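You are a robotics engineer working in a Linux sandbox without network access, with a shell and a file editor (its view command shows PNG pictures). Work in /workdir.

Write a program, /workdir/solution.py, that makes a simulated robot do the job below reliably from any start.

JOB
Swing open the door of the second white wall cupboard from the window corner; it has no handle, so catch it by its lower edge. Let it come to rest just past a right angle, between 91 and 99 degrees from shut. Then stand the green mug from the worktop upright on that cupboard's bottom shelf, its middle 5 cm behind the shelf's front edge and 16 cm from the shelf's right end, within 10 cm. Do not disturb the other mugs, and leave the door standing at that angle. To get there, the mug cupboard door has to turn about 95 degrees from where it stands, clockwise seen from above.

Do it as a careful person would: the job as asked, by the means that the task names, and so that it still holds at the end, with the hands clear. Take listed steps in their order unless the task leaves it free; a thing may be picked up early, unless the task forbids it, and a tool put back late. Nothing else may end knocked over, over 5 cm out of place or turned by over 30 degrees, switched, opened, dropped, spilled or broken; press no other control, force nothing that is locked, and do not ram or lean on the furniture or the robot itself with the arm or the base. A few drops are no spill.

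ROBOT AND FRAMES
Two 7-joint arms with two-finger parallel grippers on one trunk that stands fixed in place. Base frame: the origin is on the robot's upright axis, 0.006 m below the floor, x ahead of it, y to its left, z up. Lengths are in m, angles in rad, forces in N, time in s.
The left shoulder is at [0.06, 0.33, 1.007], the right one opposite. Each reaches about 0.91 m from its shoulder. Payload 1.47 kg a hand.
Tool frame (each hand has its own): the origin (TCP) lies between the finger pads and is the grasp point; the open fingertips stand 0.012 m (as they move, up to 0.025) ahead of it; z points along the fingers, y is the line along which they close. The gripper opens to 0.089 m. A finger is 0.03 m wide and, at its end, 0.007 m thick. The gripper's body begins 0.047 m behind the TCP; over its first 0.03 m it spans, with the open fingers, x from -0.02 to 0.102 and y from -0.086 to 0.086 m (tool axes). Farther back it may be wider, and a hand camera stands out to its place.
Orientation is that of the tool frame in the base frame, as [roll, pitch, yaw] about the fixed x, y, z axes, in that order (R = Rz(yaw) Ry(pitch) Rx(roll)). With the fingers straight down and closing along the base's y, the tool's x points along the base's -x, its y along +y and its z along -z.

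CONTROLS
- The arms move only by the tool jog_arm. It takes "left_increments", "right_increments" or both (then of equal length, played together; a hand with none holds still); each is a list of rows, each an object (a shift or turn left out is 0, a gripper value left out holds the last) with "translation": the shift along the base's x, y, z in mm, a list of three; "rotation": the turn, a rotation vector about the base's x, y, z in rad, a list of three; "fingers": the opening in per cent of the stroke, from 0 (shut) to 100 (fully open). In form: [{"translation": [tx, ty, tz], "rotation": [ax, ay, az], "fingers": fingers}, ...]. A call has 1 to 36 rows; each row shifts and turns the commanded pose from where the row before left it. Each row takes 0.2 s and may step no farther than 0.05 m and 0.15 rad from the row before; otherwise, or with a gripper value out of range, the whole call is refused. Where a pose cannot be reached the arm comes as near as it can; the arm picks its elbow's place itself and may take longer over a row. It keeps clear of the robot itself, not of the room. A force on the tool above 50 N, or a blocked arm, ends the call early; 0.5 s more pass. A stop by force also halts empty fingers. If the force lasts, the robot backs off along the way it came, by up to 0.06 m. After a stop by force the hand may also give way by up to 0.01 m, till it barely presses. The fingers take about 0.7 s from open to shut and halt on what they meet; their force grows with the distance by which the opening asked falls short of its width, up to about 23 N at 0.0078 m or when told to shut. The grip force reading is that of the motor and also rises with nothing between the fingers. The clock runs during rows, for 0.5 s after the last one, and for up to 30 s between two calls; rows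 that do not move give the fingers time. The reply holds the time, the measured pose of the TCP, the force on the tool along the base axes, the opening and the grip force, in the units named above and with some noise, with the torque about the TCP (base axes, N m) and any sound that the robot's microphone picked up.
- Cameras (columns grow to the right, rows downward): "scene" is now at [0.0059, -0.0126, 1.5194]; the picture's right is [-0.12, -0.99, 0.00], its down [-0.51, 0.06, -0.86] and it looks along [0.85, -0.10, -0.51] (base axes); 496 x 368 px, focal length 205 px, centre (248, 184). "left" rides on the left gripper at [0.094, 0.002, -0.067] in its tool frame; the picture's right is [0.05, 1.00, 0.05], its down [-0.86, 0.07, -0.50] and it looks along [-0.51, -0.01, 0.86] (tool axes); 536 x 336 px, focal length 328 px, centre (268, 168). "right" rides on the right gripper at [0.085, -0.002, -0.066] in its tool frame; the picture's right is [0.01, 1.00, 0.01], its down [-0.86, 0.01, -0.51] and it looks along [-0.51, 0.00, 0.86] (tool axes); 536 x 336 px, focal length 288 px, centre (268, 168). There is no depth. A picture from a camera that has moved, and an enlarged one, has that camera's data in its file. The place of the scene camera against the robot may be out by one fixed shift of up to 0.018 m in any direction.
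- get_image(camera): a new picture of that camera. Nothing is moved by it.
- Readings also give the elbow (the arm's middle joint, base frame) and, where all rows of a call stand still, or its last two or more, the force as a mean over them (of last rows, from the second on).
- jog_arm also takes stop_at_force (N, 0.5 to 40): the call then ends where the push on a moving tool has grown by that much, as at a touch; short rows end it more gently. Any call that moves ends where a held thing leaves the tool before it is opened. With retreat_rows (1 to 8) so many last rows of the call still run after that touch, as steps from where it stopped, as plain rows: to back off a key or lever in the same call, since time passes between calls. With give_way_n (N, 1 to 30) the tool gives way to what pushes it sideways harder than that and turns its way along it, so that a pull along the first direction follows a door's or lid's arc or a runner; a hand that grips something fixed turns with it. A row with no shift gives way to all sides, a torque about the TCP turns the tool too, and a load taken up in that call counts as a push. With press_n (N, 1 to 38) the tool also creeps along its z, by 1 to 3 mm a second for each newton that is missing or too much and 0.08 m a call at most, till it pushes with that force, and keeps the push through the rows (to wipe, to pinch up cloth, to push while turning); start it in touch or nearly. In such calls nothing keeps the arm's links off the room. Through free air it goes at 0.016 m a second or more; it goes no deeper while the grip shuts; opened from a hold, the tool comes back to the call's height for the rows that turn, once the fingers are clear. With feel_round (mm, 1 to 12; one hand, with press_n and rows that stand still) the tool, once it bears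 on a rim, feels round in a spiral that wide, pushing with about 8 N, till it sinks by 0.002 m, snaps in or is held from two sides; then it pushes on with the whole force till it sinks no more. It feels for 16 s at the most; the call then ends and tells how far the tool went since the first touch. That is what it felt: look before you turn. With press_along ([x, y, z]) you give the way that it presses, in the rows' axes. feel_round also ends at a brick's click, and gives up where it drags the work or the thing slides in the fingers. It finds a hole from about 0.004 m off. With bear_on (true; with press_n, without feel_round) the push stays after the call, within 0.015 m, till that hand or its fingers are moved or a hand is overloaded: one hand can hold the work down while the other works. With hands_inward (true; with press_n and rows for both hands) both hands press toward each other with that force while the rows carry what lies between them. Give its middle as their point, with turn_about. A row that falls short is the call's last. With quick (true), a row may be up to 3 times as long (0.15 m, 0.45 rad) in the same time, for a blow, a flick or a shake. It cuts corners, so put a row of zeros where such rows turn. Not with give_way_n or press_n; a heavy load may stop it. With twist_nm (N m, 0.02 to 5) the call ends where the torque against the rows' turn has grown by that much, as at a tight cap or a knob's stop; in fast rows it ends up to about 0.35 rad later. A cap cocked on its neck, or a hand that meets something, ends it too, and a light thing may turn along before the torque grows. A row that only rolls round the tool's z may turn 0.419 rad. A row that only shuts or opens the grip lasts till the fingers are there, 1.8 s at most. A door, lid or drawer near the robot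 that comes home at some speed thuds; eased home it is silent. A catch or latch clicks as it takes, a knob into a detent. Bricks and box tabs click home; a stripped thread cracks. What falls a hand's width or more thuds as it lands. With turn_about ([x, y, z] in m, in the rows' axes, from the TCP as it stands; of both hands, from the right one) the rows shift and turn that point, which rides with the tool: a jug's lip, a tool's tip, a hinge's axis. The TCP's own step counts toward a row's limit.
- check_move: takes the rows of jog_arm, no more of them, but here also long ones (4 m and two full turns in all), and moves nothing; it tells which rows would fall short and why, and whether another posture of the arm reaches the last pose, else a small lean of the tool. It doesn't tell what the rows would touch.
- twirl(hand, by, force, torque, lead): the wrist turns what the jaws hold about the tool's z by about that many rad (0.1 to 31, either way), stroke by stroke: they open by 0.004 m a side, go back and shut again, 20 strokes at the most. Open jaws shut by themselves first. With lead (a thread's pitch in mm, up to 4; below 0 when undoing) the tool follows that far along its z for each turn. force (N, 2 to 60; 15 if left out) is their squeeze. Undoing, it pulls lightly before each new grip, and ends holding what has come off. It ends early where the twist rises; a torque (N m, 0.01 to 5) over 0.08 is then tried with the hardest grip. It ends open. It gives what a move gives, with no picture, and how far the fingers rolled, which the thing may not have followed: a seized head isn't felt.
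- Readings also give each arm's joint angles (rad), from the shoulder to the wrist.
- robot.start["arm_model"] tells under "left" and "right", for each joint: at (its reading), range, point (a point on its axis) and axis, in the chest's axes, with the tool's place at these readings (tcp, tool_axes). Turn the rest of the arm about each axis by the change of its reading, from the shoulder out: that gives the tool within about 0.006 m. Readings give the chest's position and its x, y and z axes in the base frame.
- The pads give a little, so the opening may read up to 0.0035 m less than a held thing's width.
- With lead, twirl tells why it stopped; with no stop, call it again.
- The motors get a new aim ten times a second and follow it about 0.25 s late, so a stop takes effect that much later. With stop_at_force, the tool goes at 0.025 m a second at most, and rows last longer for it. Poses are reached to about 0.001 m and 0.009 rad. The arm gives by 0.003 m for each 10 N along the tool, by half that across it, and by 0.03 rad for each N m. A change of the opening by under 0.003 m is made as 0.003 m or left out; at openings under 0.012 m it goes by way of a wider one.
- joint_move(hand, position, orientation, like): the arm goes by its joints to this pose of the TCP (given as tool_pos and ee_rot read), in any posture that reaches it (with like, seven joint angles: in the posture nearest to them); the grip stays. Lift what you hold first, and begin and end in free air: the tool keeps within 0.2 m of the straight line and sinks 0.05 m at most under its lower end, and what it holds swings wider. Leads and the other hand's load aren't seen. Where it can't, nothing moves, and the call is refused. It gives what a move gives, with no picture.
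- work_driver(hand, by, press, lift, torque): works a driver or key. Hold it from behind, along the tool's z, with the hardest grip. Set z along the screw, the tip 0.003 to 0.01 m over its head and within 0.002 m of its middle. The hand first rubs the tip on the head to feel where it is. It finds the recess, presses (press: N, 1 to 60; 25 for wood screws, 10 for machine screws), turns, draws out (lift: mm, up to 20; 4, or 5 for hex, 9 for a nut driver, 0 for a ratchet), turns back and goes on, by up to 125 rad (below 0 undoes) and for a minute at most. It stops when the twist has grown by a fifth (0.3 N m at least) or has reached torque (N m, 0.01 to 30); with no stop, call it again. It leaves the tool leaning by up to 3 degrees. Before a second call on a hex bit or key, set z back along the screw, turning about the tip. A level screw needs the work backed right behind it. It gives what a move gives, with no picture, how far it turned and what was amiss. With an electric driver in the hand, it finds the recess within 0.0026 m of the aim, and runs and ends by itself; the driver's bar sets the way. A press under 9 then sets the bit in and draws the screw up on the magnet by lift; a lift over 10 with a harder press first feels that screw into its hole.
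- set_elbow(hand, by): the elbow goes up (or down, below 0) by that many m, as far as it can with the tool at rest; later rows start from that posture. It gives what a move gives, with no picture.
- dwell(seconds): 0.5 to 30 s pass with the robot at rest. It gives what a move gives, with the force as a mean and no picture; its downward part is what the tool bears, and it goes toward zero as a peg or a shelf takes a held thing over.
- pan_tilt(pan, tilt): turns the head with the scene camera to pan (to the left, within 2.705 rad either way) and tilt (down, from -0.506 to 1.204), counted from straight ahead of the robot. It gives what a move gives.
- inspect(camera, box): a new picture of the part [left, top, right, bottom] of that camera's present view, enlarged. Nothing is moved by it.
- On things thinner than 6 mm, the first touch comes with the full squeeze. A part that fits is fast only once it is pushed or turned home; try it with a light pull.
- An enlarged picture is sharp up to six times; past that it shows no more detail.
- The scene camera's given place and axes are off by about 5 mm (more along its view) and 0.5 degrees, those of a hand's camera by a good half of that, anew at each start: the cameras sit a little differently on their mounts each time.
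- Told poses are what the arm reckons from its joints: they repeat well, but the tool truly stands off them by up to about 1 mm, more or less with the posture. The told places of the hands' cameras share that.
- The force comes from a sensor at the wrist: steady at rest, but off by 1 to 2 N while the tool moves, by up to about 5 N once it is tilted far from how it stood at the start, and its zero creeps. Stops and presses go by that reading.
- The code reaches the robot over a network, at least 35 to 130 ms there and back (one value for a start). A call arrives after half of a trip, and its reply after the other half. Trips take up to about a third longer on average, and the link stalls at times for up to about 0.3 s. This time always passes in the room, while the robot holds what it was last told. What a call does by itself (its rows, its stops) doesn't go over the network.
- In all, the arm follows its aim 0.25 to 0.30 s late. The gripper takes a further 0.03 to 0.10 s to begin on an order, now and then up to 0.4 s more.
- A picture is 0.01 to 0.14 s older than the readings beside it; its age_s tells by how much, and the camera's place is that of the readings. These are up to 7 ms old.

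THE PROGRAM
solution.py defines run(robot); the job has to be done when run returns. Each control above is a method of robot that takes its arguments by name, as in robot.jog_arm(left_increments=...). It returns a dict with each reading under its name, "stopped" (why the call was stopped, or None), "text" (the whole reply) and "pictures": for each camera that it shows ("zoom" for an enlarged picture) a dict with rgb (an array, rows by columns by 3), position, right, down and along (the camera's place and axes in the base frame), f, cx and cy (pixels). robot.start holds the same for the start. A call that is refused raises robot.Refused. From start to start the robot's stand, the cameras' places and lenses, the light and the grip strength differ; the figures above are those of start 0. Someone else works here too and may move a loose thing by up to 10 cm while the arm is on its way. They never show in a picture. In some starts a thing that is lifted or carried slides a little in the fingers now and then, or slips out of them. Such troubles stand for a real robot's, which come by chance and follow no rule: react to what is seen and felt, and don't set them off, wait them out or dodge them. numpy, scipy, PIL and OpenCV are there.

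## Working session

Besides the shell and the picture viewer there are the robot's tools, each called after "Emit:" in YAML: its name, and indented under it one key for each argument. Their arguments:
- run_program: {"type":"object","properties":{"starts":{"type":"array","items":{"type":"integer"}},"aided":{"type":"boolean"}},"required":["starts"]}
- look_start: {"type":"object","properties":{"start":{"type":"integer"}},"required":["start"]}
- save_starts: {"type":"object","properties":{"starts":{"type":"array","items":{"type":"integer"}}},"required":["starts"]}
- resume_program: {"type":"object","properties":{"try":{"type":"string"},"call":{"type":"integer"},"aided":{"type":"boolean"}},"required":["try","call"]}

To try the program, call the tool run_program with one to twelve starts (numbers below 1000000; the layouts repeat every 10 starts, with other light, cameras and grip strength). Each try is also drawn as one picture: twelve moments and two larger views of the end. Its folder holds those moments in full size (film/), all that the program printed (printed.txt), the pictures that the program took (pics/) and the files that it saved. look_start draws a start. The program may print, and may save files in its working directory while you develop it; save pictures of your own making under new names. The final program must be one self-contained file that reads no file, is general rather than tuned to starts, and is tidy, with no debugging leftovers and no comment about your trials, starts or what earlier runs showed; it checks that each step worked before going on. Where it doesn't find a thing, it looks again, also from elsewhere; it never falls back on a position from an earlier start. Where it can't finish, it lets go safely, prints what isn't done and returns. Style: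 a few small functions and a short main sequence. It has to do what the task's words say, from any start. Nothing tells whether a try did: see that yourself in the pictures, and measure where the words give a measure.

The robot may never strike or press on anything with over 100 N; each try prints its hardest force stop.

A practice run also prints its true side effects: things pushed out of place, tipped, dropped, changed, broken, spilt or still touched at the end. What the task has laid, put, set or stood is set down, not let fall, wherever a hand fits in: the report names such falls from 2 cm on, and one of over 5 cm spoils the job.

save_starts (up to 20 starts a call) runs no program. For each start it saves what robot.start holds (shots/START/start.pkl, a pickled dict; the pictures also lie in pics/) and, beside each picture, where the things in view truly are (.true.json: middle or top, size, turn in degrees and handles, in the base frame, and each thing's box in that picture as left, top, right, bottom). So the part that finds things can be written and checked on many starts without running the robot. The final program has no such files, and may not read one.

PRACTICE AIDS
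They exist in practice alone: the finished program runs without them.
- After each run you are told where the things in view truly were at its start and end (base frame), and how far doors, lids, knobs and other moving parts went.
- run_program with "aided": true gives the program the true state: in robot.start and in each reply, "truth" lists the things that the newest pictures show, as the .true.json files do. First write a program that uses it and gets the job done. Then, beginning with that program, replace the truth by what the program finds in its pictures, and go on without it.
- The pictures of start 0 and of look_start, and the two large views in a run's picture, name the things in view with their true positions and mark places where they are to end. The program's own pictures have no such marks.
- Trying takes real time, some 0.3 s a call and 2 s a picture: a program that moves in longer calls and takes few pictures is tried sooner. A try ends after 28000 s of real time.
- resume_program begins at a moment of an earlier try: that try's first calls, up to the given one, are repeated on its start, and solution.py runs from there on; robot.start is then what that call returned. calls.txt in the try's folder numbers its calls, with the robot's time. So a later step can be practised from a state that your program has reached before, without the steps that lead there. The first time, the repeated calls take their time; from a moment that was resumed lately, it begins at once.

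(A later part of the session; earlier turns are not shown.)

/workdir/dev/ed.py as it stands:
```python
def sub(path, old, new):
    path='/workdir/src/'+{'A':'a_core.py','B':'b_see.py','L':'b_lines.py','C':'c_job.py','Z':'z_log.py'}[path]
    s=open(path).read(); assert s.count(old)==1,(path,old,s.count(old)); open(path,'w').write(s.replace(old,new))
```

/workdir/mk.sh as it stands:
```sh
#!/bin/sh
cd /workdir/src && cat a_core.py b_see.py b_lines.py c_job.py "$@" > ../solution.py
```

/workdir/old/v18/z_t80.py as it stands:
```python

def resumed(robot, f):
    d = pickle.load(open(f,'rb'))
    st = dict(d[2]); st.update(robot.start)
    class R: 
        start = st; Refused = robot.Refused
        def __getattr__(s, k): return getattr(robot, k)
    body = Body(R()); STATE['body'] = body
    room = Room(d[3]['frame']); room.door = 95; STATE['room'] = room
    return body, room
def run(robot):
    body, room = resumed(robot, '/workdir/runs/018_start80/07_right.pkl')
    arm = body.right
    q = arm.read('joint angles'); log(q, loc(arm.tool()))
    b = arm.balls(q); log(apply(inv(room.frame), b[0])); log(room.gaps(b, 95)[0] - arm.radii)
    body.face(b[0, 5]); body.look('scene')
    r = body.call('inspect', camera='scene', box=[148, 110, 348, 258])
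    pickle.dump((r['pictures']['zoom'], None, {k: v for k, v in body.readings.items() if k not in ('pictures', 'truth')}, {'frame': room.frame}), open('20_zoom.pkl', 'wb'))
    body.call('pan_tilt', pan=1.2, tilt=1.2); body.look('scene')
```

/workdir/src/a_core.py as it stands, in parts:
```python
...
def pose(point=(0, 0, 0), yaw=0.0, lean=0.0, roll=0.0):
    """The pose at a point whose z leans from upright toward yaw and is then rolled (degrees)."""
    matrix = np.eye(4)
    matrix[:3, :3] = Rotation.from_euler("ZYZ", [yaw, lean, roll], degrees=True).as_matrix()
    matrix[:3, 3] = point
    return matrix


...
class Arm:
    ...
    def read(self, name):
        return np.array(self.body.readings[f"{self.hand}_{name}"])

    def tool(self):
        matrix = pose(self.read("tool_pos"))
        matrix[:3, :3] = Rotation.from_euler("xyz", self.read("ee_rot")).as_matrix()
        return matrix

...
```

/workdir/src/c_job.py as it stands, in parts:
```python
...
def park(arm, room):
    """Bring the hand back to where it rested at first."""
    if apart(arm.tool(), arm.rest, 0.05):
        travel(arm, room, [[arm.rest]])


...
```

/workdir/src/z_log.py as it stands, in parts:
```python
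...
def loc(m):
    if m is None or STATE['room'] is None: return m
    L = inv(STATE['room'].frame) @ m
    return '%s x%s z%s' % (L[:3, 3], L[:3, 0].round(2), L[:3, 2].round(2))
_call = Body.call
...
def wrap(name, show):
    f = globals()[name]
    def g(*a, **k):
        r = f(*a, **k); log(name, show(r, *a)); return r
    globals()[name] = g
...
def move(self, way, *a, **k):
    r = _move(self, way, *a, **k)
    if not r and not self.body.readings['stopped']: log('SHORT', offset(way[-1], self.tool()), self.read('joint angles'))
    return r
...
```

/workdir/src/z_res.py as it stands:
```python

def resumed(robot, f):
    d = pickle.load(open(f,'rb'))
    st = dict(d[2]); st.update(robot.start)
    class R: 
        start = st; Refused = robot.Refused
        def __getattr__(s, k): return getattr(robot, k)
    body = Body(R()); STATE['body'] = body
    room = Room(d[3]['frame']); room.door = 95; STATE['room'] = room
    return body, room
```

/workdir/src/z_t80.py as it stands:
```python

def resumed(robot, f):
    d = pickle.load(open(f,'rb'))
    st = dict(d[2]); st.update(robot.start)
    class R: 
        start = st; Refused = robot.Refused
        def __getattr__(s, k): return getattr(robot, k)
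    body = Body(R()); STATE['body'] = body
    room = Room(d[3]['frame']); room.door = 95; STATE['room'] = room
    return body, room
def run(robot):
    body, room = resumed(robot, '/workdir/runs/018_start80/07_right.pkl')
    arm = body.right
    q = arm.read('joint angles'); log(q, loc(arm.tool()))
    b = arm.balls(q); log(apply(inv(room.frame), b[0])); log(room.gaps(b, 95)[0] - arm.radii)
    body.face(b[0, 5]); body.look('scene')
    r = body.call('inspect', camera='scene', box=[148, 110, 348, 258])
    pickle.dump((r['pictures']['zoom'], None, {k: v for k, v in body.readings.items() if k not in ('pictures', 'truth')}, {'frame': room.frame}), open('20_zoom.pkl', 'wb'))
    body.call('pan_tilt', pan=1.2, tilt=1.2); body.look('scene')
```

Emit:
resume_program:
  try: "018_start10"
  call: 8

```text
start 10: the program ran to its end; ended at 24 s after 1 calls; force stops 0; side effects: none; picture: runs/024_start10/film.png
truly, at the start (base frame, m): mug cupboard door middle [0.828, -0.242, 1.796], turned to 0.0 degrees (shut 0.0, open 100.0); mug middle [0.565, -0.387, 0.962], turned -40.0 degrees
truly, at the end (base frame, m): mug cupboard door middle [0.828, -0.242, 1.796], turned to 0.0 degrees (shut 0.0, open 100.0); kettle lid middle [0.816, -0.232, 1.131], turned to -0.0 degrees (shut 0.0, open 82.0); kettle middle [0.833, -0.255, 1.03], turned -52.0 degrees; carving board middle [0.735, -0.762, 1.085], turned -130.0 degrees
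truly, parts that move: mug cupboard door turns from 0 (shut) to 100 (open) degrees: 0 at the start, 0 to 0 on the way, 0 at the end; kettle lid turns from 0 (shut) to 82 (open) degrees: -0 at the start, -0 to -0 on the way, -0 at the end; kettle switch turns from 0 (shut) to 14 (open) degrees: 0 at the start, 0 to 0 on the way, 0 at the end
```

Emit:
resume_program:
  try: "018_start10"
  call: 24

```text
start 10: the program ran to its end; ended at 76 s after 1 calls; force stops 0; side effects: check towel is still touched; picture: runs/025_start10/film.png
truly, at the start (base frame, m): mug cupboard door middle [0.828, -0.242, 1.796], turned to 0.0 degrees (shut 0.0, open 100.0); mug middle [0.565, -0.387, 0.962], turned -40.0 degrees
truly, at the end (base frame, m): mug cupboard door middle [0.795, 0.164, 1.796], turned to 94.6 degrees (shut 0.0, open 100.0); mug middle [0.565, -0.387, 0.962], turned -40.0 degrees; kettle switch middle [0.773, -0.333, 0.954], turned to 0.0 degrees (shut 0.0, open 14.0)
truly, parts that move: mug cupboard door turns from 0 (shut) to 100 (open) degrees: 0 at the start, 0 to 94.6 on the way, 94.6 at the end; kettle lid turns from 0 (shut) to 82 (open) degrees: -0 at the start, -0 to -0 on the way, -0 at the end; kettle switch turns from 0 (shut) to 14 (open) degrees: 0 at the start, 0 to 0 on the way, 0 at the end
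```

```bash
cd /workdir; sed -n '1,/return body, room/p' src/z_t80.py > src/z_res.py; cat > src/z_t10.py <<'E'
def run(robot):
    body, room = resumed(robot, '/workdir/runs/018_start10/07_right.pkl')
    body.right.rest = pose((0.327, -0.33, 1.23), 0, 180)
    park(body.right, room)
E
./mk.sh z_log.py z_res.py z_t10.py
```

```text
(no output)
```

Emit:
resume_program:
  try: "018_start10"
  call: 45

```text
start 10: the program ran to its end; ended at 146 s after 5 calls; force stops 0; side effects: check towel is still touched; picture: runs/026_start10/film.png
truly, at the start (base frame, m): mug cupboard door middle [0.828, -0.242, 1.796], turned to 0.0 degrees (shut 0.0, open 100.0); mug middle [0.565, -0.387, 0.962], turned -40.0 degrees
truly, at the end (base frame, m): mug cupboard door middle [0.795, 0.164, 1.796], turned to 94.6 degrees (shut 0.0, open 100.0); mug middle [0.808, -0.395, 1.405], turned 27.0 degrees
truly, parts that move: mug cupboard door turns from 0 (shut) to 100 (open) degrees: 0 at the start, 0 to 94.6 on the way, 94.6 at the end; kettle switch turns from 0 (shut) to 14 (open) degrees: 0 at the start, 0 to 0 on the way, 0 at the end; plate cupboard door turns from 0 (shut) to 100 (open) degrees: 0 at the start, 0 to 0 on the way, 0 at the end; dishwasher start button slides from 0 (shut) to 2 (open) mm: -0 at the start, -0 to -0 on the way, -0 at the end
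```

```bash
cd /workdir; printf 'def run(robot):\n    robot.dwell(seconds=1)\n' > solution.py
```

```text
(no output)
```

Emit:
resume_program:
  try: "018_start10"
  call: 13

```text
start 10: the program ran to its end; ended at 51 s after 1 calls; force stops 0; side effects: none; picture: runs/027_start10/film.png
truly, at the start (base frame, m): mug cupboard door middle [0.828, -0.242, 1.796], turned to 0.0 degrees (shut 0.0, open 100.0); mug middle [0.565, -0.387, 0.962], turned -40.0 degrees
truly, at the end (base frame, m): mug cupboard door middle [0.724, 0.009, 1.796], turned to 58.8 degrees (shut 0.0, open 100.0); kettle lid middle [0.816, -0.232, 1.131], turned to -0.0 degrees (shut 0.0, open 82.0)
truly, parts that move: mug cupboard door turns from 0 (shut) to 100 (open) degrees: 0 at the start, 0 to 58.8 on the way, 58.8 at the end; kettle lid turns from 0 (shut) to 82 (open) degrees: -0 at the start, -0 to -0 on the way, -0 at the end
```

Emit:
resume_program:
  try: "018_start10"
  call: 16

```text
start 10: the program ran to its end; ended at 62 s after 1 calls; force stops 0; side effects: check towel is still touched; picture: runs/028_start10/film.png
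truly, at the start (base frame, m): mug cupboard door middle [0.828, -0.242, 1.796], turned to 0.0 degrees (shut 0.0, open 100.0); mug middle [0.565, -0.387, 0.962], turned -40.0 degrees
truly, at the end (base frame, m): mug cupboard door middle [0.795, 0.164, 1.796], turned to 94.6 degrees (shut 0.0, open 100.0)
truly, parts that move: mug cupboard door turns from 0 (shut) to 100 (open) degrees: 0 at the start, 0 to 94.6 on the way, 94.6 at the end; kettle lid turns from 0 (shut) to 82 (open) degrees: -0 at the start, -0 to -0 on the way, -0 at the end
```

Emit:
resume_program:
  try: "018_start10"
  call: 20

```text
start 10: the program ran to its end; ended at 69 s after 1 calls; force stops 0; side effects: check towel is still touched; picture: runs/029_start10/film.png
truly, at the start (base frame, m): mug cupboard door middle [0.828, -0.242, 1.796], turned to 0.0 degrees (shut 0.0, open 100.0); mug middle [0.565, -0.387, 0.962], turned -40.0 degrees
truly, at the end (base frame, m): mug cupboard door middle [0.795, 0.164, 1.796], turned to 94.6 degrees (shut 0.0, open 100.0)
truly, parts that move: mug cupboard door turns from 0 (shut) to 100 (open) degrees: 0 at the start, 0 to 94.6 on the way, 94.6 at the end; kettle lid turns from 0 (shut) to 82 (open) degrees: -0 at the start, -0 to -0 on the way, -0 at the end
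```

```bash
cd /workdir; grep -H "swung\|see_corner" runs/01[78]_start[1678]0/log.txt runs/021_start70/log.txt runs/018_start13/log.txt| cut -c1-170; grep -H -A3 "see_door" runs/01[78]_start[1678]0/log.txt runs/021_start70/log.txt | cut -c1-150
```

```text
runs/017_start10/log.txt:  35.4 see_corner ((array([ 0.999, -0.033,  1.34 ]), -40.13), (array([ 0.997, -0.028,  1.34 ]), -39.83))
runs/017_start60/log.txt:  35.5 see_corner ((array([ 0.994, -0.007,  1.34 ]), -39.05), (array([ 0.994, -0.021,  1.34 ]), -39.65))
runs/018_start10/log.txt:  39.4 see_corner ((array([ 0.998, -0.033,  1.34 ]), -40.03), (array([ 0.997, -0.029,  1.34 ]), -39.93))
runs/018_start10/log.txt:  60.8 swung [-0.48  -0.022 -0.126] x[-0.12  0.48 -0.87] z[-0.19  0.85  0.5 ] [-0.744 -0.155 -0.11 ] x[-0.77 -0.64 -0.  ] z[-0.  0. -1.]
runs/018_start70/log.txt:  39.5 see_corner ((array([ 0.986, -0.008,  1.341]), -38.96), (array([ 0.994, -0.019,  1.341]), -39.56))
runs/018_start70/log.txt:  60.4 swung [-0.478 -0.022 -0.126] x[-0.12  0.48 -0.87] z[-0.2   0.84  0.5 ] [-0.737 -0.156 -0.111] x[-0.77 -0.64  0.  ] z[-0.  0. -1.]
runs/018_start80/log.txt:  39.9 see_corner ((array([ 0.987, -0.01 ,  1.34 ]), -40.4), (array([ 0.994, -0.025,  1.34 ]), -39.9))
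runs/018_start80/log.txt:  58.8 swung [-0.424 -0.038 -0.126] x[-0.13  0.48 -0.87] z[-0.22  0.84  0.5 ] [-0.74  -0.155 -0.11 ] x[-0.77 -0.64 -0.  ] z[-0.  0. -1.]
runs/021_start70/log.txt:  46.0 see_corner ((array([ 0.986, -0.008,  1.341]), -38.96), (array([ 0.995, -0.02 ,  1.341]), -39.66))
runs/021_start70/log.txt:  67.2 swung [-0.478 -0.021 -0.125] x[-0.11  0.48 -0.87] z[-0.2   0.84  0.49] [-0.738 -0.157 -0.111] x[-0.77 -0.64  0.  ] z[-0.  0. -1.]
runs/018_start13/log.txt:  39.6 see_corner ((array([ 1.009, -0.118,  1.338]), -46.06), (array([ 0.997, -0.127,  1.338]), -45.06))
runs/018_start13/log.txt:  60.6 swung [-0.478 -0.021 -0.126] x[-0.13  0.48 -0.87] z[-0.21  0.84  0.5 ] [-0.796 -0.151 -0.108] x[-0.71 -0.71 -0.  ] z[ 0.  0. -1.]
runs/017_start10/log.txt:  55.8 see_door 94.25
runs/017_start10/log.txt-  57.5 plan ('right', 1.1, 6)
runs/017_start10/log.txt-  63.8 see_mug ('pic 4', '[-0.125 -0.552 -0.425] x[ 1.    0.03 -0.02] z[0.02 0.01 1.  ]')
runs/017_start10/log.txt-  63.8 plan ('right', 11.6, 22)
--
runs/017_start60/log.txt:  57.9 see_door 92.5
runs/017_start60/log.txt-  59.5 plan ('right', 1.1, 9)
runs/017_start60/log.txt-  65.9 see_mug ('pic 4', '[-0.115 -0.559 -0.427] x[ 1.    0.01 -0.01] z[0.01 0.   1.  ]')
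runs/017_start60/log.txt-  65.9 plan ('right', 16.9, 4)
--
runs/017_start60/log.txt: 112.9 see_door 92.5
--
runs/018_start10/log.txt:  62.1 see_door 94.0
runs/018_start10/log.txt-  63.8 plan ('right', 1.0, 7)
runs/018_start10/log.txt-  67.7    rest [0.3] [0.168 0.293 0.445 1.578 2.119 0.815 0.188]
runs/018_start10/log.txt-  69.3    rest [0.2] [ 0.037 -0.112  0.309  1.864  1.653  0.768  0.176]
--
runs/018_start10/log.txt: 130.4 see_door 94.0
--
runs/018_start70/log.txt:  61.7 see_door 94.5
runs/018_start70/log.txt-  63.3 plan ('right', 1.3, 9)
runs/018_start70/log.txt-  65.8    rest [0.4] [ 0.831  0.304 -0.218  1.573  2.201  0.925  0.304]
runs/018_start70/log.txt-  67.8    rest [0.3] [ 0.805 -0.047 -0.281  1.827  1.583  0.824  0.134]
--
runs/018_start70/log.txt: 132.6 see_door 94.5
--
runs/018_start80/log.txt:  60.0 see_door 93.25
runs/018_start80/log.txt-  61.6 plan ('right', 1.1, 9)
runs/018_start80/log.txt-  63.9    rest [0.4] [ 0.642  0.326 -0.176  1.602  2.211  1.016  0.319]
runs/018_start80/log.txt-  65.5    rest [0.3] [ 0.597  0.005 -0.267  1.852  1.728  0.93   0.084]
--
runs/021_start70/log.txt:  69.3 see_door 94.5
runs/021_start70/log.txt-  70.9 plan ('right', 1.2, 9)
runs/021_start70/log.txt-  73.5    rest [0.4] [ 0.81   0.302 -0.19   1.567  2.194  0.916  0.298]
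runs/021_start70/log.txt-  77.2    rest [0.3] [ 0.784 -0.052 -0.251  1.827  1.578  0.812  0.131]
--
runs/021_start70/log.txt: 164.9 see_door 94.5
```

```bash
cd /workdir; cat > solution.py <<'E'
from PIL import Image
import numpy as np
def run(robot):
    r=robot.jog_arm(left_increments=[{'translation':[-10,-15,-15]}]*10)
    print(r['chest position'],r['left_tool_pos'])
    a=np.asarray(robot.get_image(camera='left')['pictures']['left']['rgb'],'uint8')
    r=robot.jog_arm(left_increments=[{'rotation':[0.08,0,0]}]*8)
    r=robot.get_image(camera='left'); print([t for t in r.get('truth',[]) if 'towel' in t['name']])
    b=np.asarray(r['pictures']['left']['rgb'],'uint8')
    Image.fromarray(np.hstack([a,b])).save('towel.png')
E
```

```text
(no output)
```

Emit:
resume_program:
  try: "018_start10"
  call: 1
  aided: true

```text
start 10: the program ran to its end; ended at 7 s after 4 calls; force stops 0; side effects: none; picture: runs/030_start10/film.png
truly, at the start (base frame, m): mug cupboard door middle [0.828, -0.242, 1.796], turned to 0.0 degrees (shut 0.0, open 100.0); mug middle [0.565, -0.387, 0.962], turned -40.0 degrees
truly, at the end (base frame, m): mug cupboard door middle [0.828, -0.242, 1.796], turned to 0.0 degrees (shut 0.0, open 100.0); mug middle [0.565, -0.387, 0.962], turned -40.0 degrees; dishwasher power button middle [0.292, 0.289, 0.777], slid to -0.0 (shut 0.0, open 0.002); dishwasher program dial middle [0.364, 0.219, 0.783], turned to 0.0 degrees (shut 0.0, open 240.0)
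truly, parts that move: mug cupboard door turns from 0 (shut) to 100 (open) degrees: 0 at the start, 0 to 0 on the way, 0 at the end; dishwasher power button slides from 0 (shut) to 2 (open) mm: -0 at the start, -0 to -0 on the way, -0 at the end; dishwasher program dial turns from 0 (shut) to 240 (open) degrees: 0 at the start, 0 to 0 on the way, 0 at the end
[-0.0, 0.0002, 1.0069] [0.2266, 0.1795, 1.0797]
[]
```

Emit:
resume_program:
  try: "018_start10"
  call: 45
  aided: true

```text
start 10: the program ran to its end; ended at 137 s after 4 calls; force stops 0; side effects: check towel is still touched; picture: runs/031_start10/film.png
truly, at the start (base frame, m): mug cupboard door middle [0.828, -0.242, 1.796], turned to 0.0 degrees (shut 0.0, open 100.0); mug middle [0.565, -0.387, 0.962], turned -40.0 degrees
truly, at the end (base frame, m): mug cupboard door middle [0.795, 0.164, 1.796], turned to 94.6 degrees (shut 0.0, open 100.0); mug middle [0.808, -0.395, 1.405], turned 27.0 degrees; mug middle [0.892, -0.457, 1.405], turned -131.0 degrees; mug middle [0.908, -0.259, 1.405], turned -129.0 degrees; teacup middle [0.779, -0.429, 1.686], turned -101.0 degrees; teacup middle [0.864, -0.319, 1.686], turned -89.0 degrees; dishwasher power button middle [0.292, 0.289, 0.777], slid to -0.0 (shut 0.0, open 0.002); dishwasher program dial middle [0.364, 0.219, 0.783], turned to 0.0 degrees (shut 0.0, open 240.0); mug middle [0.995, -0.334, 1.405], turned -128.0 degrees; teacup middle [0.91, -0.483, 1.686], turned -131.0 degrees; mug middle [1.007, -0.139, 1.405], turned -130.0 degrees; teacup middle [0.99, -0.32, 1.686], turned -159.0 degrees
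truly, parts that move: mug cupboard door turns from 0 (shut) to 100 (open) degrees: 0 at the start, 0 to 94.6 on the way, 94.6 at the end; dishwasher power button slides from 0 (shut) to 2 (open) mm: -0 at the start, -0 to -0 on the way, -0 at the end; dishwasher program dial turns from 0 (shut) to 240 (open) degrees: 0 at the start, 0 to 0 on the way, 0 at the end
[-0.0, 0.0001, 1.0069] [0.2267, 0.1799, 1.0792]
[]
```

Emit:
resume_program:
  try: "018_start70"
  call: 1
  aided: true

```text
start 70: the program ran to its end; ended at 7 s after 4 calls; force stops 0; side effects: none; picture: runs/032_start70/film.png
truly, at the start (base frame, m): mug cupboard door middle [0.828, -0.242, 1.796], turned to 0.0 degrees (shut 0.0, open 100.0); mug middle [0.565, -0.387, 0.962], turned -40.0 degrees
truly, at the end (base frame, m): mug cupboard door middle [0.828, -0.242, 1.796], turned to 0.0 degrees (shut 0.0, open 100.0); mug middle [0.565, -0.387, 0.962], turned -40.0 degrees; dishwasher power button middle [0.292, 0.289, 0.777], slid to -0.0 (shut 0.0, open 0.002); dishwasher program dial middle [0.364, 0.219, 0.783], turned to 0.0 degrees (shut 0.0, open 240.0)
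truly, parts that move: mug cupboard door turns from 0 (shut) to 100 (open) degrees: 0 at the start, 0 to 0 on the way, 0 at the end; dishwasher program dial turns from 0 (shut) to 240 (open) degrees: 0 at the start, 0 to 0 on the way, 0 at the end; dishwasher power button slides from 0 (shut) to 2 (open) mm: -0 at the start, -0 to -0 on the way, -0 at the end
[0.0, -0.0, 1.0071] [0.2267, 0.1797, 1.079]
[]
```

```bash
cd /workdir; ./mk.sh z_log.py; python3 -c "
from PIL import Image; import numpy as np,glob
Image.fromarray(np.vstack([np.asarray(Image.open(f)) for f in sorted(glob.glob('runs/03*/towel.png'))])).save('/tmp/a.png')"
```

```text
(no output)
```

View /tmp/a.png

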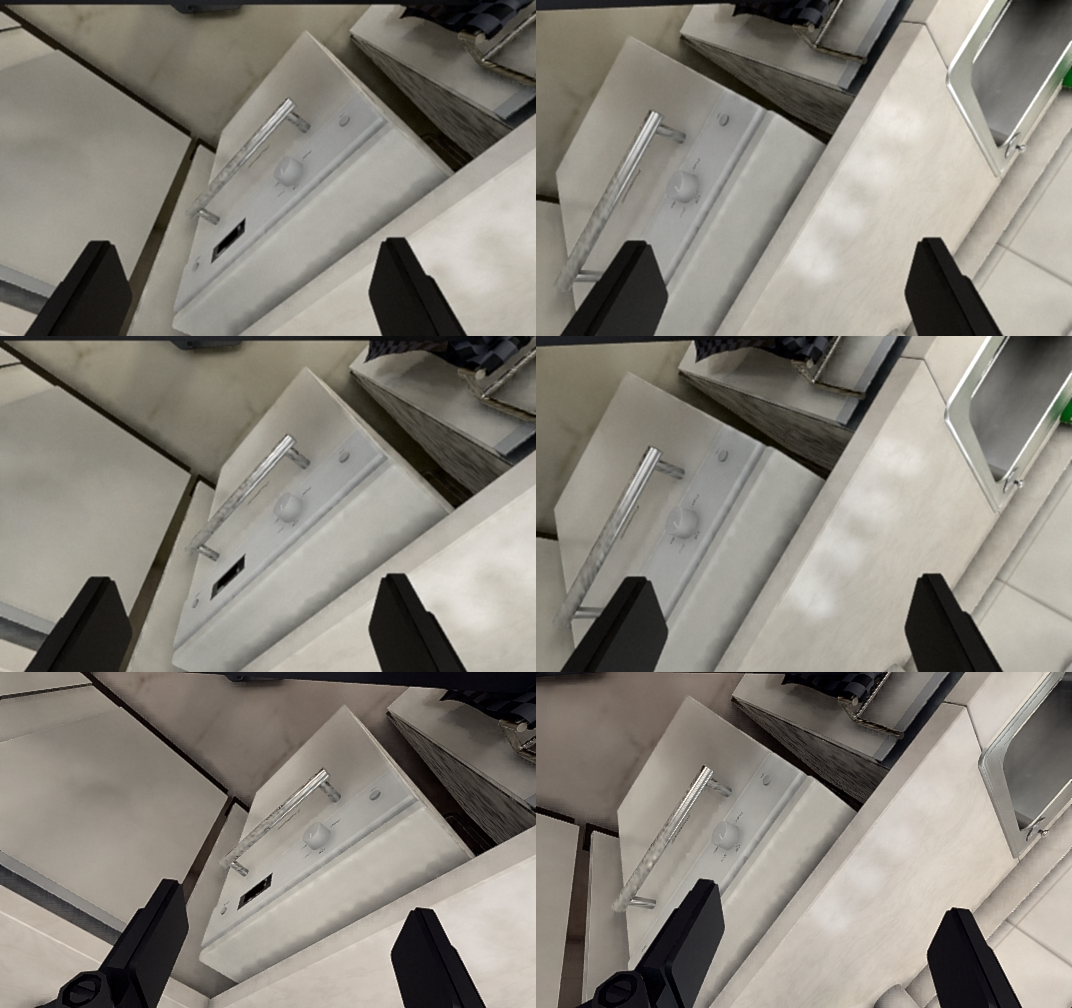

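```bash
cd /workdir; printf 'def run(robot):\n    r=robot.dwell(seconds=3)\n    for s in robot.start,r: print({k:s[k] for k in ("chest position","chest axes","right_joint angles","right_wrist_force","right_tool_pos","right_elbow")})\n' > solution.py
```

```text
(no output)
```

Emit:
resume_program:
  try: "018_start10"
  call: 14

```text
start 10: the program ran to its end; ended at 57 s after 1 calls; force stops 0; side effects: none; picture: runs/033_start10/film.png
truly, at the start (base frame, m): mug cupboard door middle [0.828, -0.242, 1.796], turned to 0.0 degrees (shut 0.0, open 100.0); mug middle [0.565, -0.387, 0.962], turned -40.0 degrees
truly, at the end (base frame, m): mug cupboard door middle [0.773, 0.136, 1.796], turned to 87.1 degrees (shut 0.0, open 100.0)
truly, parts that move: mug cupboard door turns from 0 (shut) to 100 (open) degrees: 0 at the start, 0 to 87.1 on the way, 87.1 at the end; kettle lid turns from 0 (shut) to 82 (open) degrees: -0 at the start, -0 to -0 on the way, -0 at the end
{'chest position': [-0.0, 0.0001, 1.0069], 'chest axes': [[1.0, 0.0, 0.0], [0.0, 1.0, 0.0], [0.0, 0.0, 1.0]], 'right_joint angles': [0.67, 0.452, 0.096, 1.333, 2.695, 0.81, 0.454], 'right_wrist_force': [-3.7, -3.0, -4.9], 'right_tool_pos': [0.5909, 0.2295, 1.3174], 'right_elbow': [0.194, -0.217, 1.2478]}
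{'chest position': [-0.0, 0.0001, 1.0069], 'chest axes': [[1.0, 0.0, 0.0], [0.0, 1.0, 0.0], [0.0, 0.0, 1.0]], 'right_joint angles': [0.668, 0.454, 0.098, 1.332, 2.683, 0.813, 0.468], 'right_wrist_force': [-3.7, -2.7, -4.7], 'right_tool_pos': [0.5911, 0.2294, 1.3172], 'right_elbow': [0.1939, -0.217, 1.2471]}
```

Emit:
resume_program:
  try: "018_start10"
  call: 15

```text
start 10: the program ran to its end; ended at 62 s after 1 calls; force stops 0; side effects: none; picture: runs/034_start10/film.png
truly, at the start (base frame, m): mug cupboard door middle [0.828, -0.242, 1.796], turned to 0.0 degrees (shut 0.0, open 100.0); mug middle [0.565, -0.387, 0.962], turned -40.0 degrees
truly, at the end (base frame, m): mug cupboard door middle [0.795, 0.164, 1.796], turned to 94.6 degrees (shut 0.0, open 100.0)
truly, parts that move: mug cupboard door turns from 0 (shut) to 100 (open) degrees: 0 at the start, 0 to 94.6 on the way, 94.6 at the end; kettle lid turns from 0 (shut) to 82 (open) degrees: -0 at the start, -0 to -0 on the way, -0 at the end
{'chest position': [-0.0, 0.0001, 1.0069], 'chest axes': [[1.0, 0.0, 0.0], [0.0, 1.0, 0.0], [0.0, 0.0, 1.0]], 'right_joint angles': [0.775, 0.988, 0.028, 0.463, 2.525, 0.499, 0.696], 'right_wrist_force': [-3.9, -2.9, -5.0], 'right_tool_pos': [0.6431, 0.2898, 1.3148], 'right_elbow': [0.255, -0.138, 1.1238]}
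{'chest position': [-0.0, 0.0001, 1.0069], 'chest axes': [[1.0, 0.0, 0.0], [0.0, 1.0, 0.0], [0.0, 0.0, 1.0]], 'right_joint angles': [0.775, 0.988, 0.028, 0.463, 2.525, 0.499, 0.695], 'right_wrist_force': [-3.9, -3.0, -4.8], 'right_tool_pos': [0.643, 0.2898, 1.3151], 'right_elbow': [0.255, -0.138, 1.1238]}
```

Emit:
resume_program:
  try: "018_start80"
  call: 17

```text
start 80: the program ran to its end; ended at 64 s after 1 calls; force stops 0; side effects: none; picture: runs/035_start80/film.png
truly, at the start (base frame, m): mug cupboard door middle [0.828, -0.242, 1.796], turned to 0.0 degrees (shut 0.0, open 100.0); mug middle [0.565, -0.387, 0.962], turned -40.0 degrees
truly, at the end (base frame, m): mug cupboard door middle [0.79, 0.158, 1.796], turned to 93.0 degrees (shut 0.0, open 100.0)
truly, parts that move: mug cupboard door turns from 0 (shut) to 100 (open) degrees: 0 at the start, 0 to 93 on the way, 93 at the end; kettle lid turns from 0 (shut) to 82 (open) degrees: -0 at the start, -0 to -0 on the way, -0 at the end; kettle switch turns from 0 (shut) to 14 (open) degrees: 0 at the start, 0 to 0 on the way, 0 at the end
{'chest position': [-0.0001, 0.0001, 1.0071], 'chest axes': [[1.0, 0.0, 0.0], [0.0, 1.0, 0.0], [0.0, 0.0, 1.0]], 'right_joint angles': [0.639, 0.634, 0.016, 1.34, 2.646, 1.033, 0.515], 'right_wrist_force': [-1.0, 0.5, 0.8], 'right_tool_pos': [0.6454, 0.2176, 1.2135], 'right_elbow': [0.233, -0.2002, 1.2119]}
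{'chest position': [-0.0001, 0.0001, 1.0071], 'chest axes': [[1.0, 0.0, 0.0], [0.0, 1.0, 0.0], [0.0, 0.0, 1.0]], 'right_joint angles': [0.639, 0.634, 0.016, 1.34, 2.646, 1.033, 0.515], 'right_wrist_force': [-1.1, 0.5, 0.7], 'right_tool_pos': [0.6454, 0.2176, 1.2134], 'right_elbow': [0.233, -0.2002, 1.2119]}
```

```bash
cd /workdir; ./mk.sh z_log.py
```

```text
(no output)
```

```bash
cd /workdir/dev; python3 - <<'E'
from ed import sub
sub('C',"        arm.move(way[-2:], 0.02)\n","        arm.move(way[-2:], 0.007)\n")
sub('Z',"wrap('close_in'","wrap('let_go', lambda r, arm, *a: loc(arm.tool())); wrap('close_in'")
sub('Z',"""    r = _call(self, control, **a)
""","""    q = self.right.read('joint angles')
    r = _call(self, control, **a)
""")
E
cd ..; ./mk.sh z_log.py
```

```text
(no output)
```

Emit:
run_program:
  starts: [10,69,80,68,25,13]

```text
start 10: the program ran to its end; ended at 138 s after 63 calls; force stops 0; side effects: none; picture: runs/036_start10/film.png
truly, at the start (base frame, m): mug cupboard door middle [0.828, -0.242, 1.796], turned to 0.0 degrees (shut 0.0, open 100.0); mug middle [0.565, -0.387, 0.962], turned -40.0 degrees
truly, at the end (base frame, m): mug cupboard door middle [0.796, 0.164, 1.796], turned to 94.7 degrees (shut 0.0, open 100.0); mug middle [0.832, -0.358, 1.405], turned 43.0 degrees; teacup middle [0.779, -0.429, 1.686], turned -101.0 degrees; mug middle [0.908, -0.259, 1.405], turned -129.0 degrees; teacup middle [0.864, -0.319, 1.686], turned -89.0 degrees; mug middle [0.892, -0.457, 1.405], turned -131.0 degrees; mug middle [0.995, -0.334, 1.405], turned -128.0 degrees; kettle lid middle [0.816, -0.232, 1.131], turned to -0.0 degrees (shut 0.0, open 82.0); teacup middle [0.91, -0.483, 1.686],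 turned -131.0 degrees; mug middle [1.007, -0.139, 1.405], turned -130.0 degrees; teacup middle [0.99, -0.32, 1.686], turned -159.0 degrees; teacup middle [0.984, -0.144, 1.686], turned -162.0 degrees
truly, parts that move: mug cupboard door turns from 0 (shut) to 100 (open) degrees: 0 at the start, 0 to 94.7 on the way, 94.7 at the end; kettle lid turns from 0 (shut) to 82 (open) degrees: -0 at the start, -0 to -0 on the way, -0 at the end; kettle switch turns from 0 (shut) to 14 (open) degrees: 0 at the start, 0 to 0 on the way, 0 at the end; dishwasher start button slides from 0 (shut) to 2 (open) mm: -0 at the start, -0 to -0 on the way, -0 at the end
Done: the mug stands on the shelf and the door at 94 degrees.

start 69: the program ran to its end; ended at 170 s after 80 calls; force stops 0; side effects: none; picture: runs/036_start69/film.png
truly, at the start (base frame, m): mug cupboard door middle [0.347, -0.799, 1.796], turned to 0.0 degrees (shut 0.0, open 100.0); mug middle [0.065, -0.694, 0.962], turned -89.0 degrees
truly, at the end (base frame, m): mug cupboard door middle [0.632, -0.508, 1.796], turned to 94.6 degrees (shut 0.0, open 100.0); mug middle [0.26, -0.884, 1.405], turned -46.0 degrees; mug middle [0.386, -0.87, 1.405], turned -178.0 degrees; teacup middle [0.346, -0.884, 1.686], turned -133.0 degrees; teacup middle [0.185, -0.897, 1.686], turned 159.0 degrees; mug middle [0.226, -0.988, 1.405], turned -180.0 degrees; mug middle [0.386, -0.986, 1.405], turned -177.0 degrees; teacup middle [0.518, -0.864, 1.686], turned 170.0 degrees; kettle lid middle [0.346, -0.783, 1.131], turned to -0.0 degrees (shut 0.0, open 82.0); teacup middle [0.374, -1.016, 1.686], turned -178.0 degrees; teacup middle [0.203, -1.035, 1.686], turned 140.0 degrees
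truly, parts that move: mug cupboard door turns from 0 (shut) to 100 (open) degrees: 0 at the start, 0 to 94.6 on the way, 94.6 at the end; kettle lid turns from 0 (shut) to 82 (open) degrees: -0 at the start, -0 to -0 on the way, -0 at the end; dishwasher program dial turns from 0 (shut) to 240 (open) degrees: 0 at the start, 0 to 0 on the way, 0 at the end; dishwasher power button slides from 0 (shut) to 2 (open) mm: -0 at the start, -0 to -0 on the way, -0 at the end; kettle switch turns from 0 (shut) to 14 (open) degrees: 0 at the start, 0 to 0 on the way, 0 at the end
Done: the mug stands on the shelf and the door at 95 degrees.

start 80: the program ran to its end; ended at 327 s after 184 calls; force stops 0; side effects: none; picture: runs/036_start80/film.png
truly, at the start (base frame, m): mug cupboard door middle [0.828, -0.242, 1.796], turned to 0.0 degrees (shut 0.0, open 100.0); mug middle [0.565, -0.387, 0.962], turned -40.0 degrees
truly, at the end (base frame, m): mug cupboard door middle [0.79, 0.158, 1.796], turned to 93.1 degrees (shut 0.0, open 100.0); mug middle [0.821, -0.383, 1.405], turned -68.0 degrees; teacup middle [0.779, -0.429, 1.686], turned -101.0 degrees; teacup middle [0.864, -0.319, 1.686], turned -89.0 degrees; mug middle [0.908, -0.259, 1.405], turned -129.0 degrees; mug middle [0.892, -0.457, 1.405], turned -131.0 degrees; mug middle [0.995, -0.334, 1.405], turned -128.0 degrees; teacup middle [0.91, -0.483, 1.686], turned -131.0 degrees; kettle lid middle [0.816, -0.232, 1.131], turned to -0.0 degrees (shut 0.0, open 82.0); teacup middle [0.99, -0.32, 1.686], turned -159.0 degrees; mug middle [1.007, -0.139, 1.405], turned -130.0 degrees; teacup middle [0.984, -0.144, 1.686], turned -162.0 degrees
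truly, parts that move: mug cupboard door turns from 0 (shut) to 100 (open) degrees: 0 at the start, 0 to 93.1 on the way, 93.1 at the end; kettle lid turns from 0 (shut) to 82 (open) degrees: -0 at the start, -0 to -0 on the way, -0 at the end; kettle switch turns from 0 (shut) to 14 (open) degrees: 0 at the start, 0 to 0 on the way, 0 at the end; dishwasher start button slides from 0 (shut) to 2 (open) mm: -0 at the start, -0 to -0 on the way, -0 at the end
Done: the mug stands on the shelf and the door at 94 degrees.

start 68: the program ran to its end; ended at 154 s after 73 calls; force stops 0; side effects: none; picture: runs/036_start68/film.png
truly, at the start (base frame, m): mug cupboard door middle [0.523, -0.748, 1.796], turned to 0.0 degrees (shut 0.0, open 100.0); mug middle [0.235, -0.661, 0.963], turned -85.0 degrees
truly, at the end (base frame, m): mug cupboard door middle [0.795, -0.439, 1.796], turned to 95.8 degrees (shut 0.0, open 100.0); mug middle [0.443, -0.842, 1.406], turned -44.0 degrees; teacup middle [0.372, -0.839, 1.686], turned -162.0 degrees; mug middle [0.567, -0.817, 1.406], turned -174.0 degrees; teacup middle [0.557, -0.819, 1.686], turned -177.0 degrees; mug middle [0.414, -0.944, 1.406], turned -176.0 degrees; teacup middle [0.534, -0.918, 1.686], turned 139.0 degrees; mug middle [0.574, -0.932, 1.406], turned -174.0 degrees; teacup middle [0.398, -0.965, 1.686], turned -130.0 degrees; mug middle [0.722, -0.803, 1.406], turned -175.0 degrees; teacup middle [0.707, -0.818, 1.686], turned 178.0 degrees; kettle lid middle [0.522, -0.732, 1.131], turned to -0.0 degrees (shut 0.0, open 82.0)
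truly, parts that move: mug cupboard door turns from 0 (shut) to 100 (open) degrees: 0 at the start, 0 to 95.8 on the way, 95.8 at the end; kettle lid turns from 0 (shut) to 82 (open) degrees: -0 at the start, -0 to -0 on the way, -0 at the end; kettle switch turns from 0 (shut) to 14 (open) degrees: 0 at the start, 0 to 0 on the way, 0 at the end
Done: the mug stands on the shelf and the door at 96 degrees.

start 25: the program ran to its end; ended at 134 s after 63 calls; force stops 0; side effects: none; picture: runs/036_start25/film.png
truly, at the start (base frame, m): mug cupboard door middle [0.43, -0.728, 1.781], turned to 0.0 degrees (shut 0.0, open 100.0); mug middle [0.141, -0.643, 0.947], turned -85.0 degrees; kettle lid middle [0.428, -0.713, 1.116], turned to -0.0 degrees (shut 0.0, open 82.0)
truly, at the end (base frame, m): mug cupboard door middle [0.693, -0.419, 1.781], turned to 94.2 degrees (shut 0.0, open 100.0); mug middle [0.351, -0.818, 1.39], turned -28.0 degrees; teacup middle [0.272, -0.817, 1.671], turned -149.0 degrees; mug middle [0.474, -0.797, 1.39], turned -174.0 degrees; teacup middle [0.449, -0.8, 1.671], turned 163.0 degrees; mug middle [0.322, -0.925, 1.39], turned -176.0 degrees; mug middle [0.482, -0.912, 1.39], turned -173.0 degrees; teacup middle [0.379, -0.944, 1.671], turned -148.0 degrees; teacup middle [0.603, -0.786, 1.671], turned -157.0 degrees; mug middle [0.629, -0.783, 1.39], turned -175.0 degrees; kettle lid middle [0.428, -0.713, 1.116], turned to -0.0 degrees (shut 0.0, open 82.0)
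truly, parts that move: mug cupboard door turns from 0 (shut) to 100 (open) degrees: 0 at the start, 0 to 94.2 on the way, 94.2 at the end; kettle lid turns from 0 (shut) to 82 (open) degrees: -0 at the start, -0 to -0 on the way, -0 at the end; dishwasher program dial turns from 0 (shut) to 240 (open) degrees: 0 at the start, 0 to 0 on the way, 0 at the end; kettle switch turns from 0 (shut) to 14 (open) degrees: 0 at the start, 0 to 0 on the way, 0 at the end
Done: the mug stands on the shelf and the door at 95 degrees.

start 13: the program ran to its end; ended at 134 s after 63 calls; force stops 0; side effects: none; picture: runs/036_start13/film.png
truly, at the start (base frame, m): mug cupboard door middle [0.812, -0.327, 1.794], turned to 0.0 degrees (shut 0.0, open 100.0); mug middle [0.534, -0.444, 0.96], turned -46.0 degrees
truly, at the end (base frame, m): mug cupboard door middle [0.817, 0.077, 1.794], turned to 93.5 degrees (shut 0.0, open 100.0); mug middle [0.805, -0.457, 1.403], turned -9.0 degrees; teacup middle [0.726, -0.489, 1.684], turned -155.0 degrees; mug middle [0.889, -0.353, 1.403], turned -135.0 degrees; teacup middle [0.882, -0.38, 1.684], turned -126.0 degrees; mug middle [0.853, -0.548, 1.403], turned -137.0 degrees; mug middle [0.968, -0.436, 1.403], turned -134.0 degrees; kettle lid middle [0.801, -0.316, 1.129], turned to -0.0 degrees (shut 0.0, open 82.0); mug middle [1.0, -0.244, 1.403], turned -136.0 degrees; teacup middle [0.914, -0.528, 1.684], turned -99.0 degrees; teacup middle [0.989, -0.251, 1.684], turned -150.0 degrees
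truly, parts that move: mug cupboard door turns from 0 (shut) to 100 (open) degrees: 0 at the start, 0 to 93.5 on the way, 93.5 at the end; kettle lid turns from 0 (shut) to 82 (open) degrees: -0 at the start, -0 to -0 on the way, -0 at the end; kettle switch turns from 0 (shut) to 14 (open) degrees: 0 at the start, 0 to 0 on the way, 0 at the end
Done: the mug stands on the shelf and the door at 94 degrees.
```

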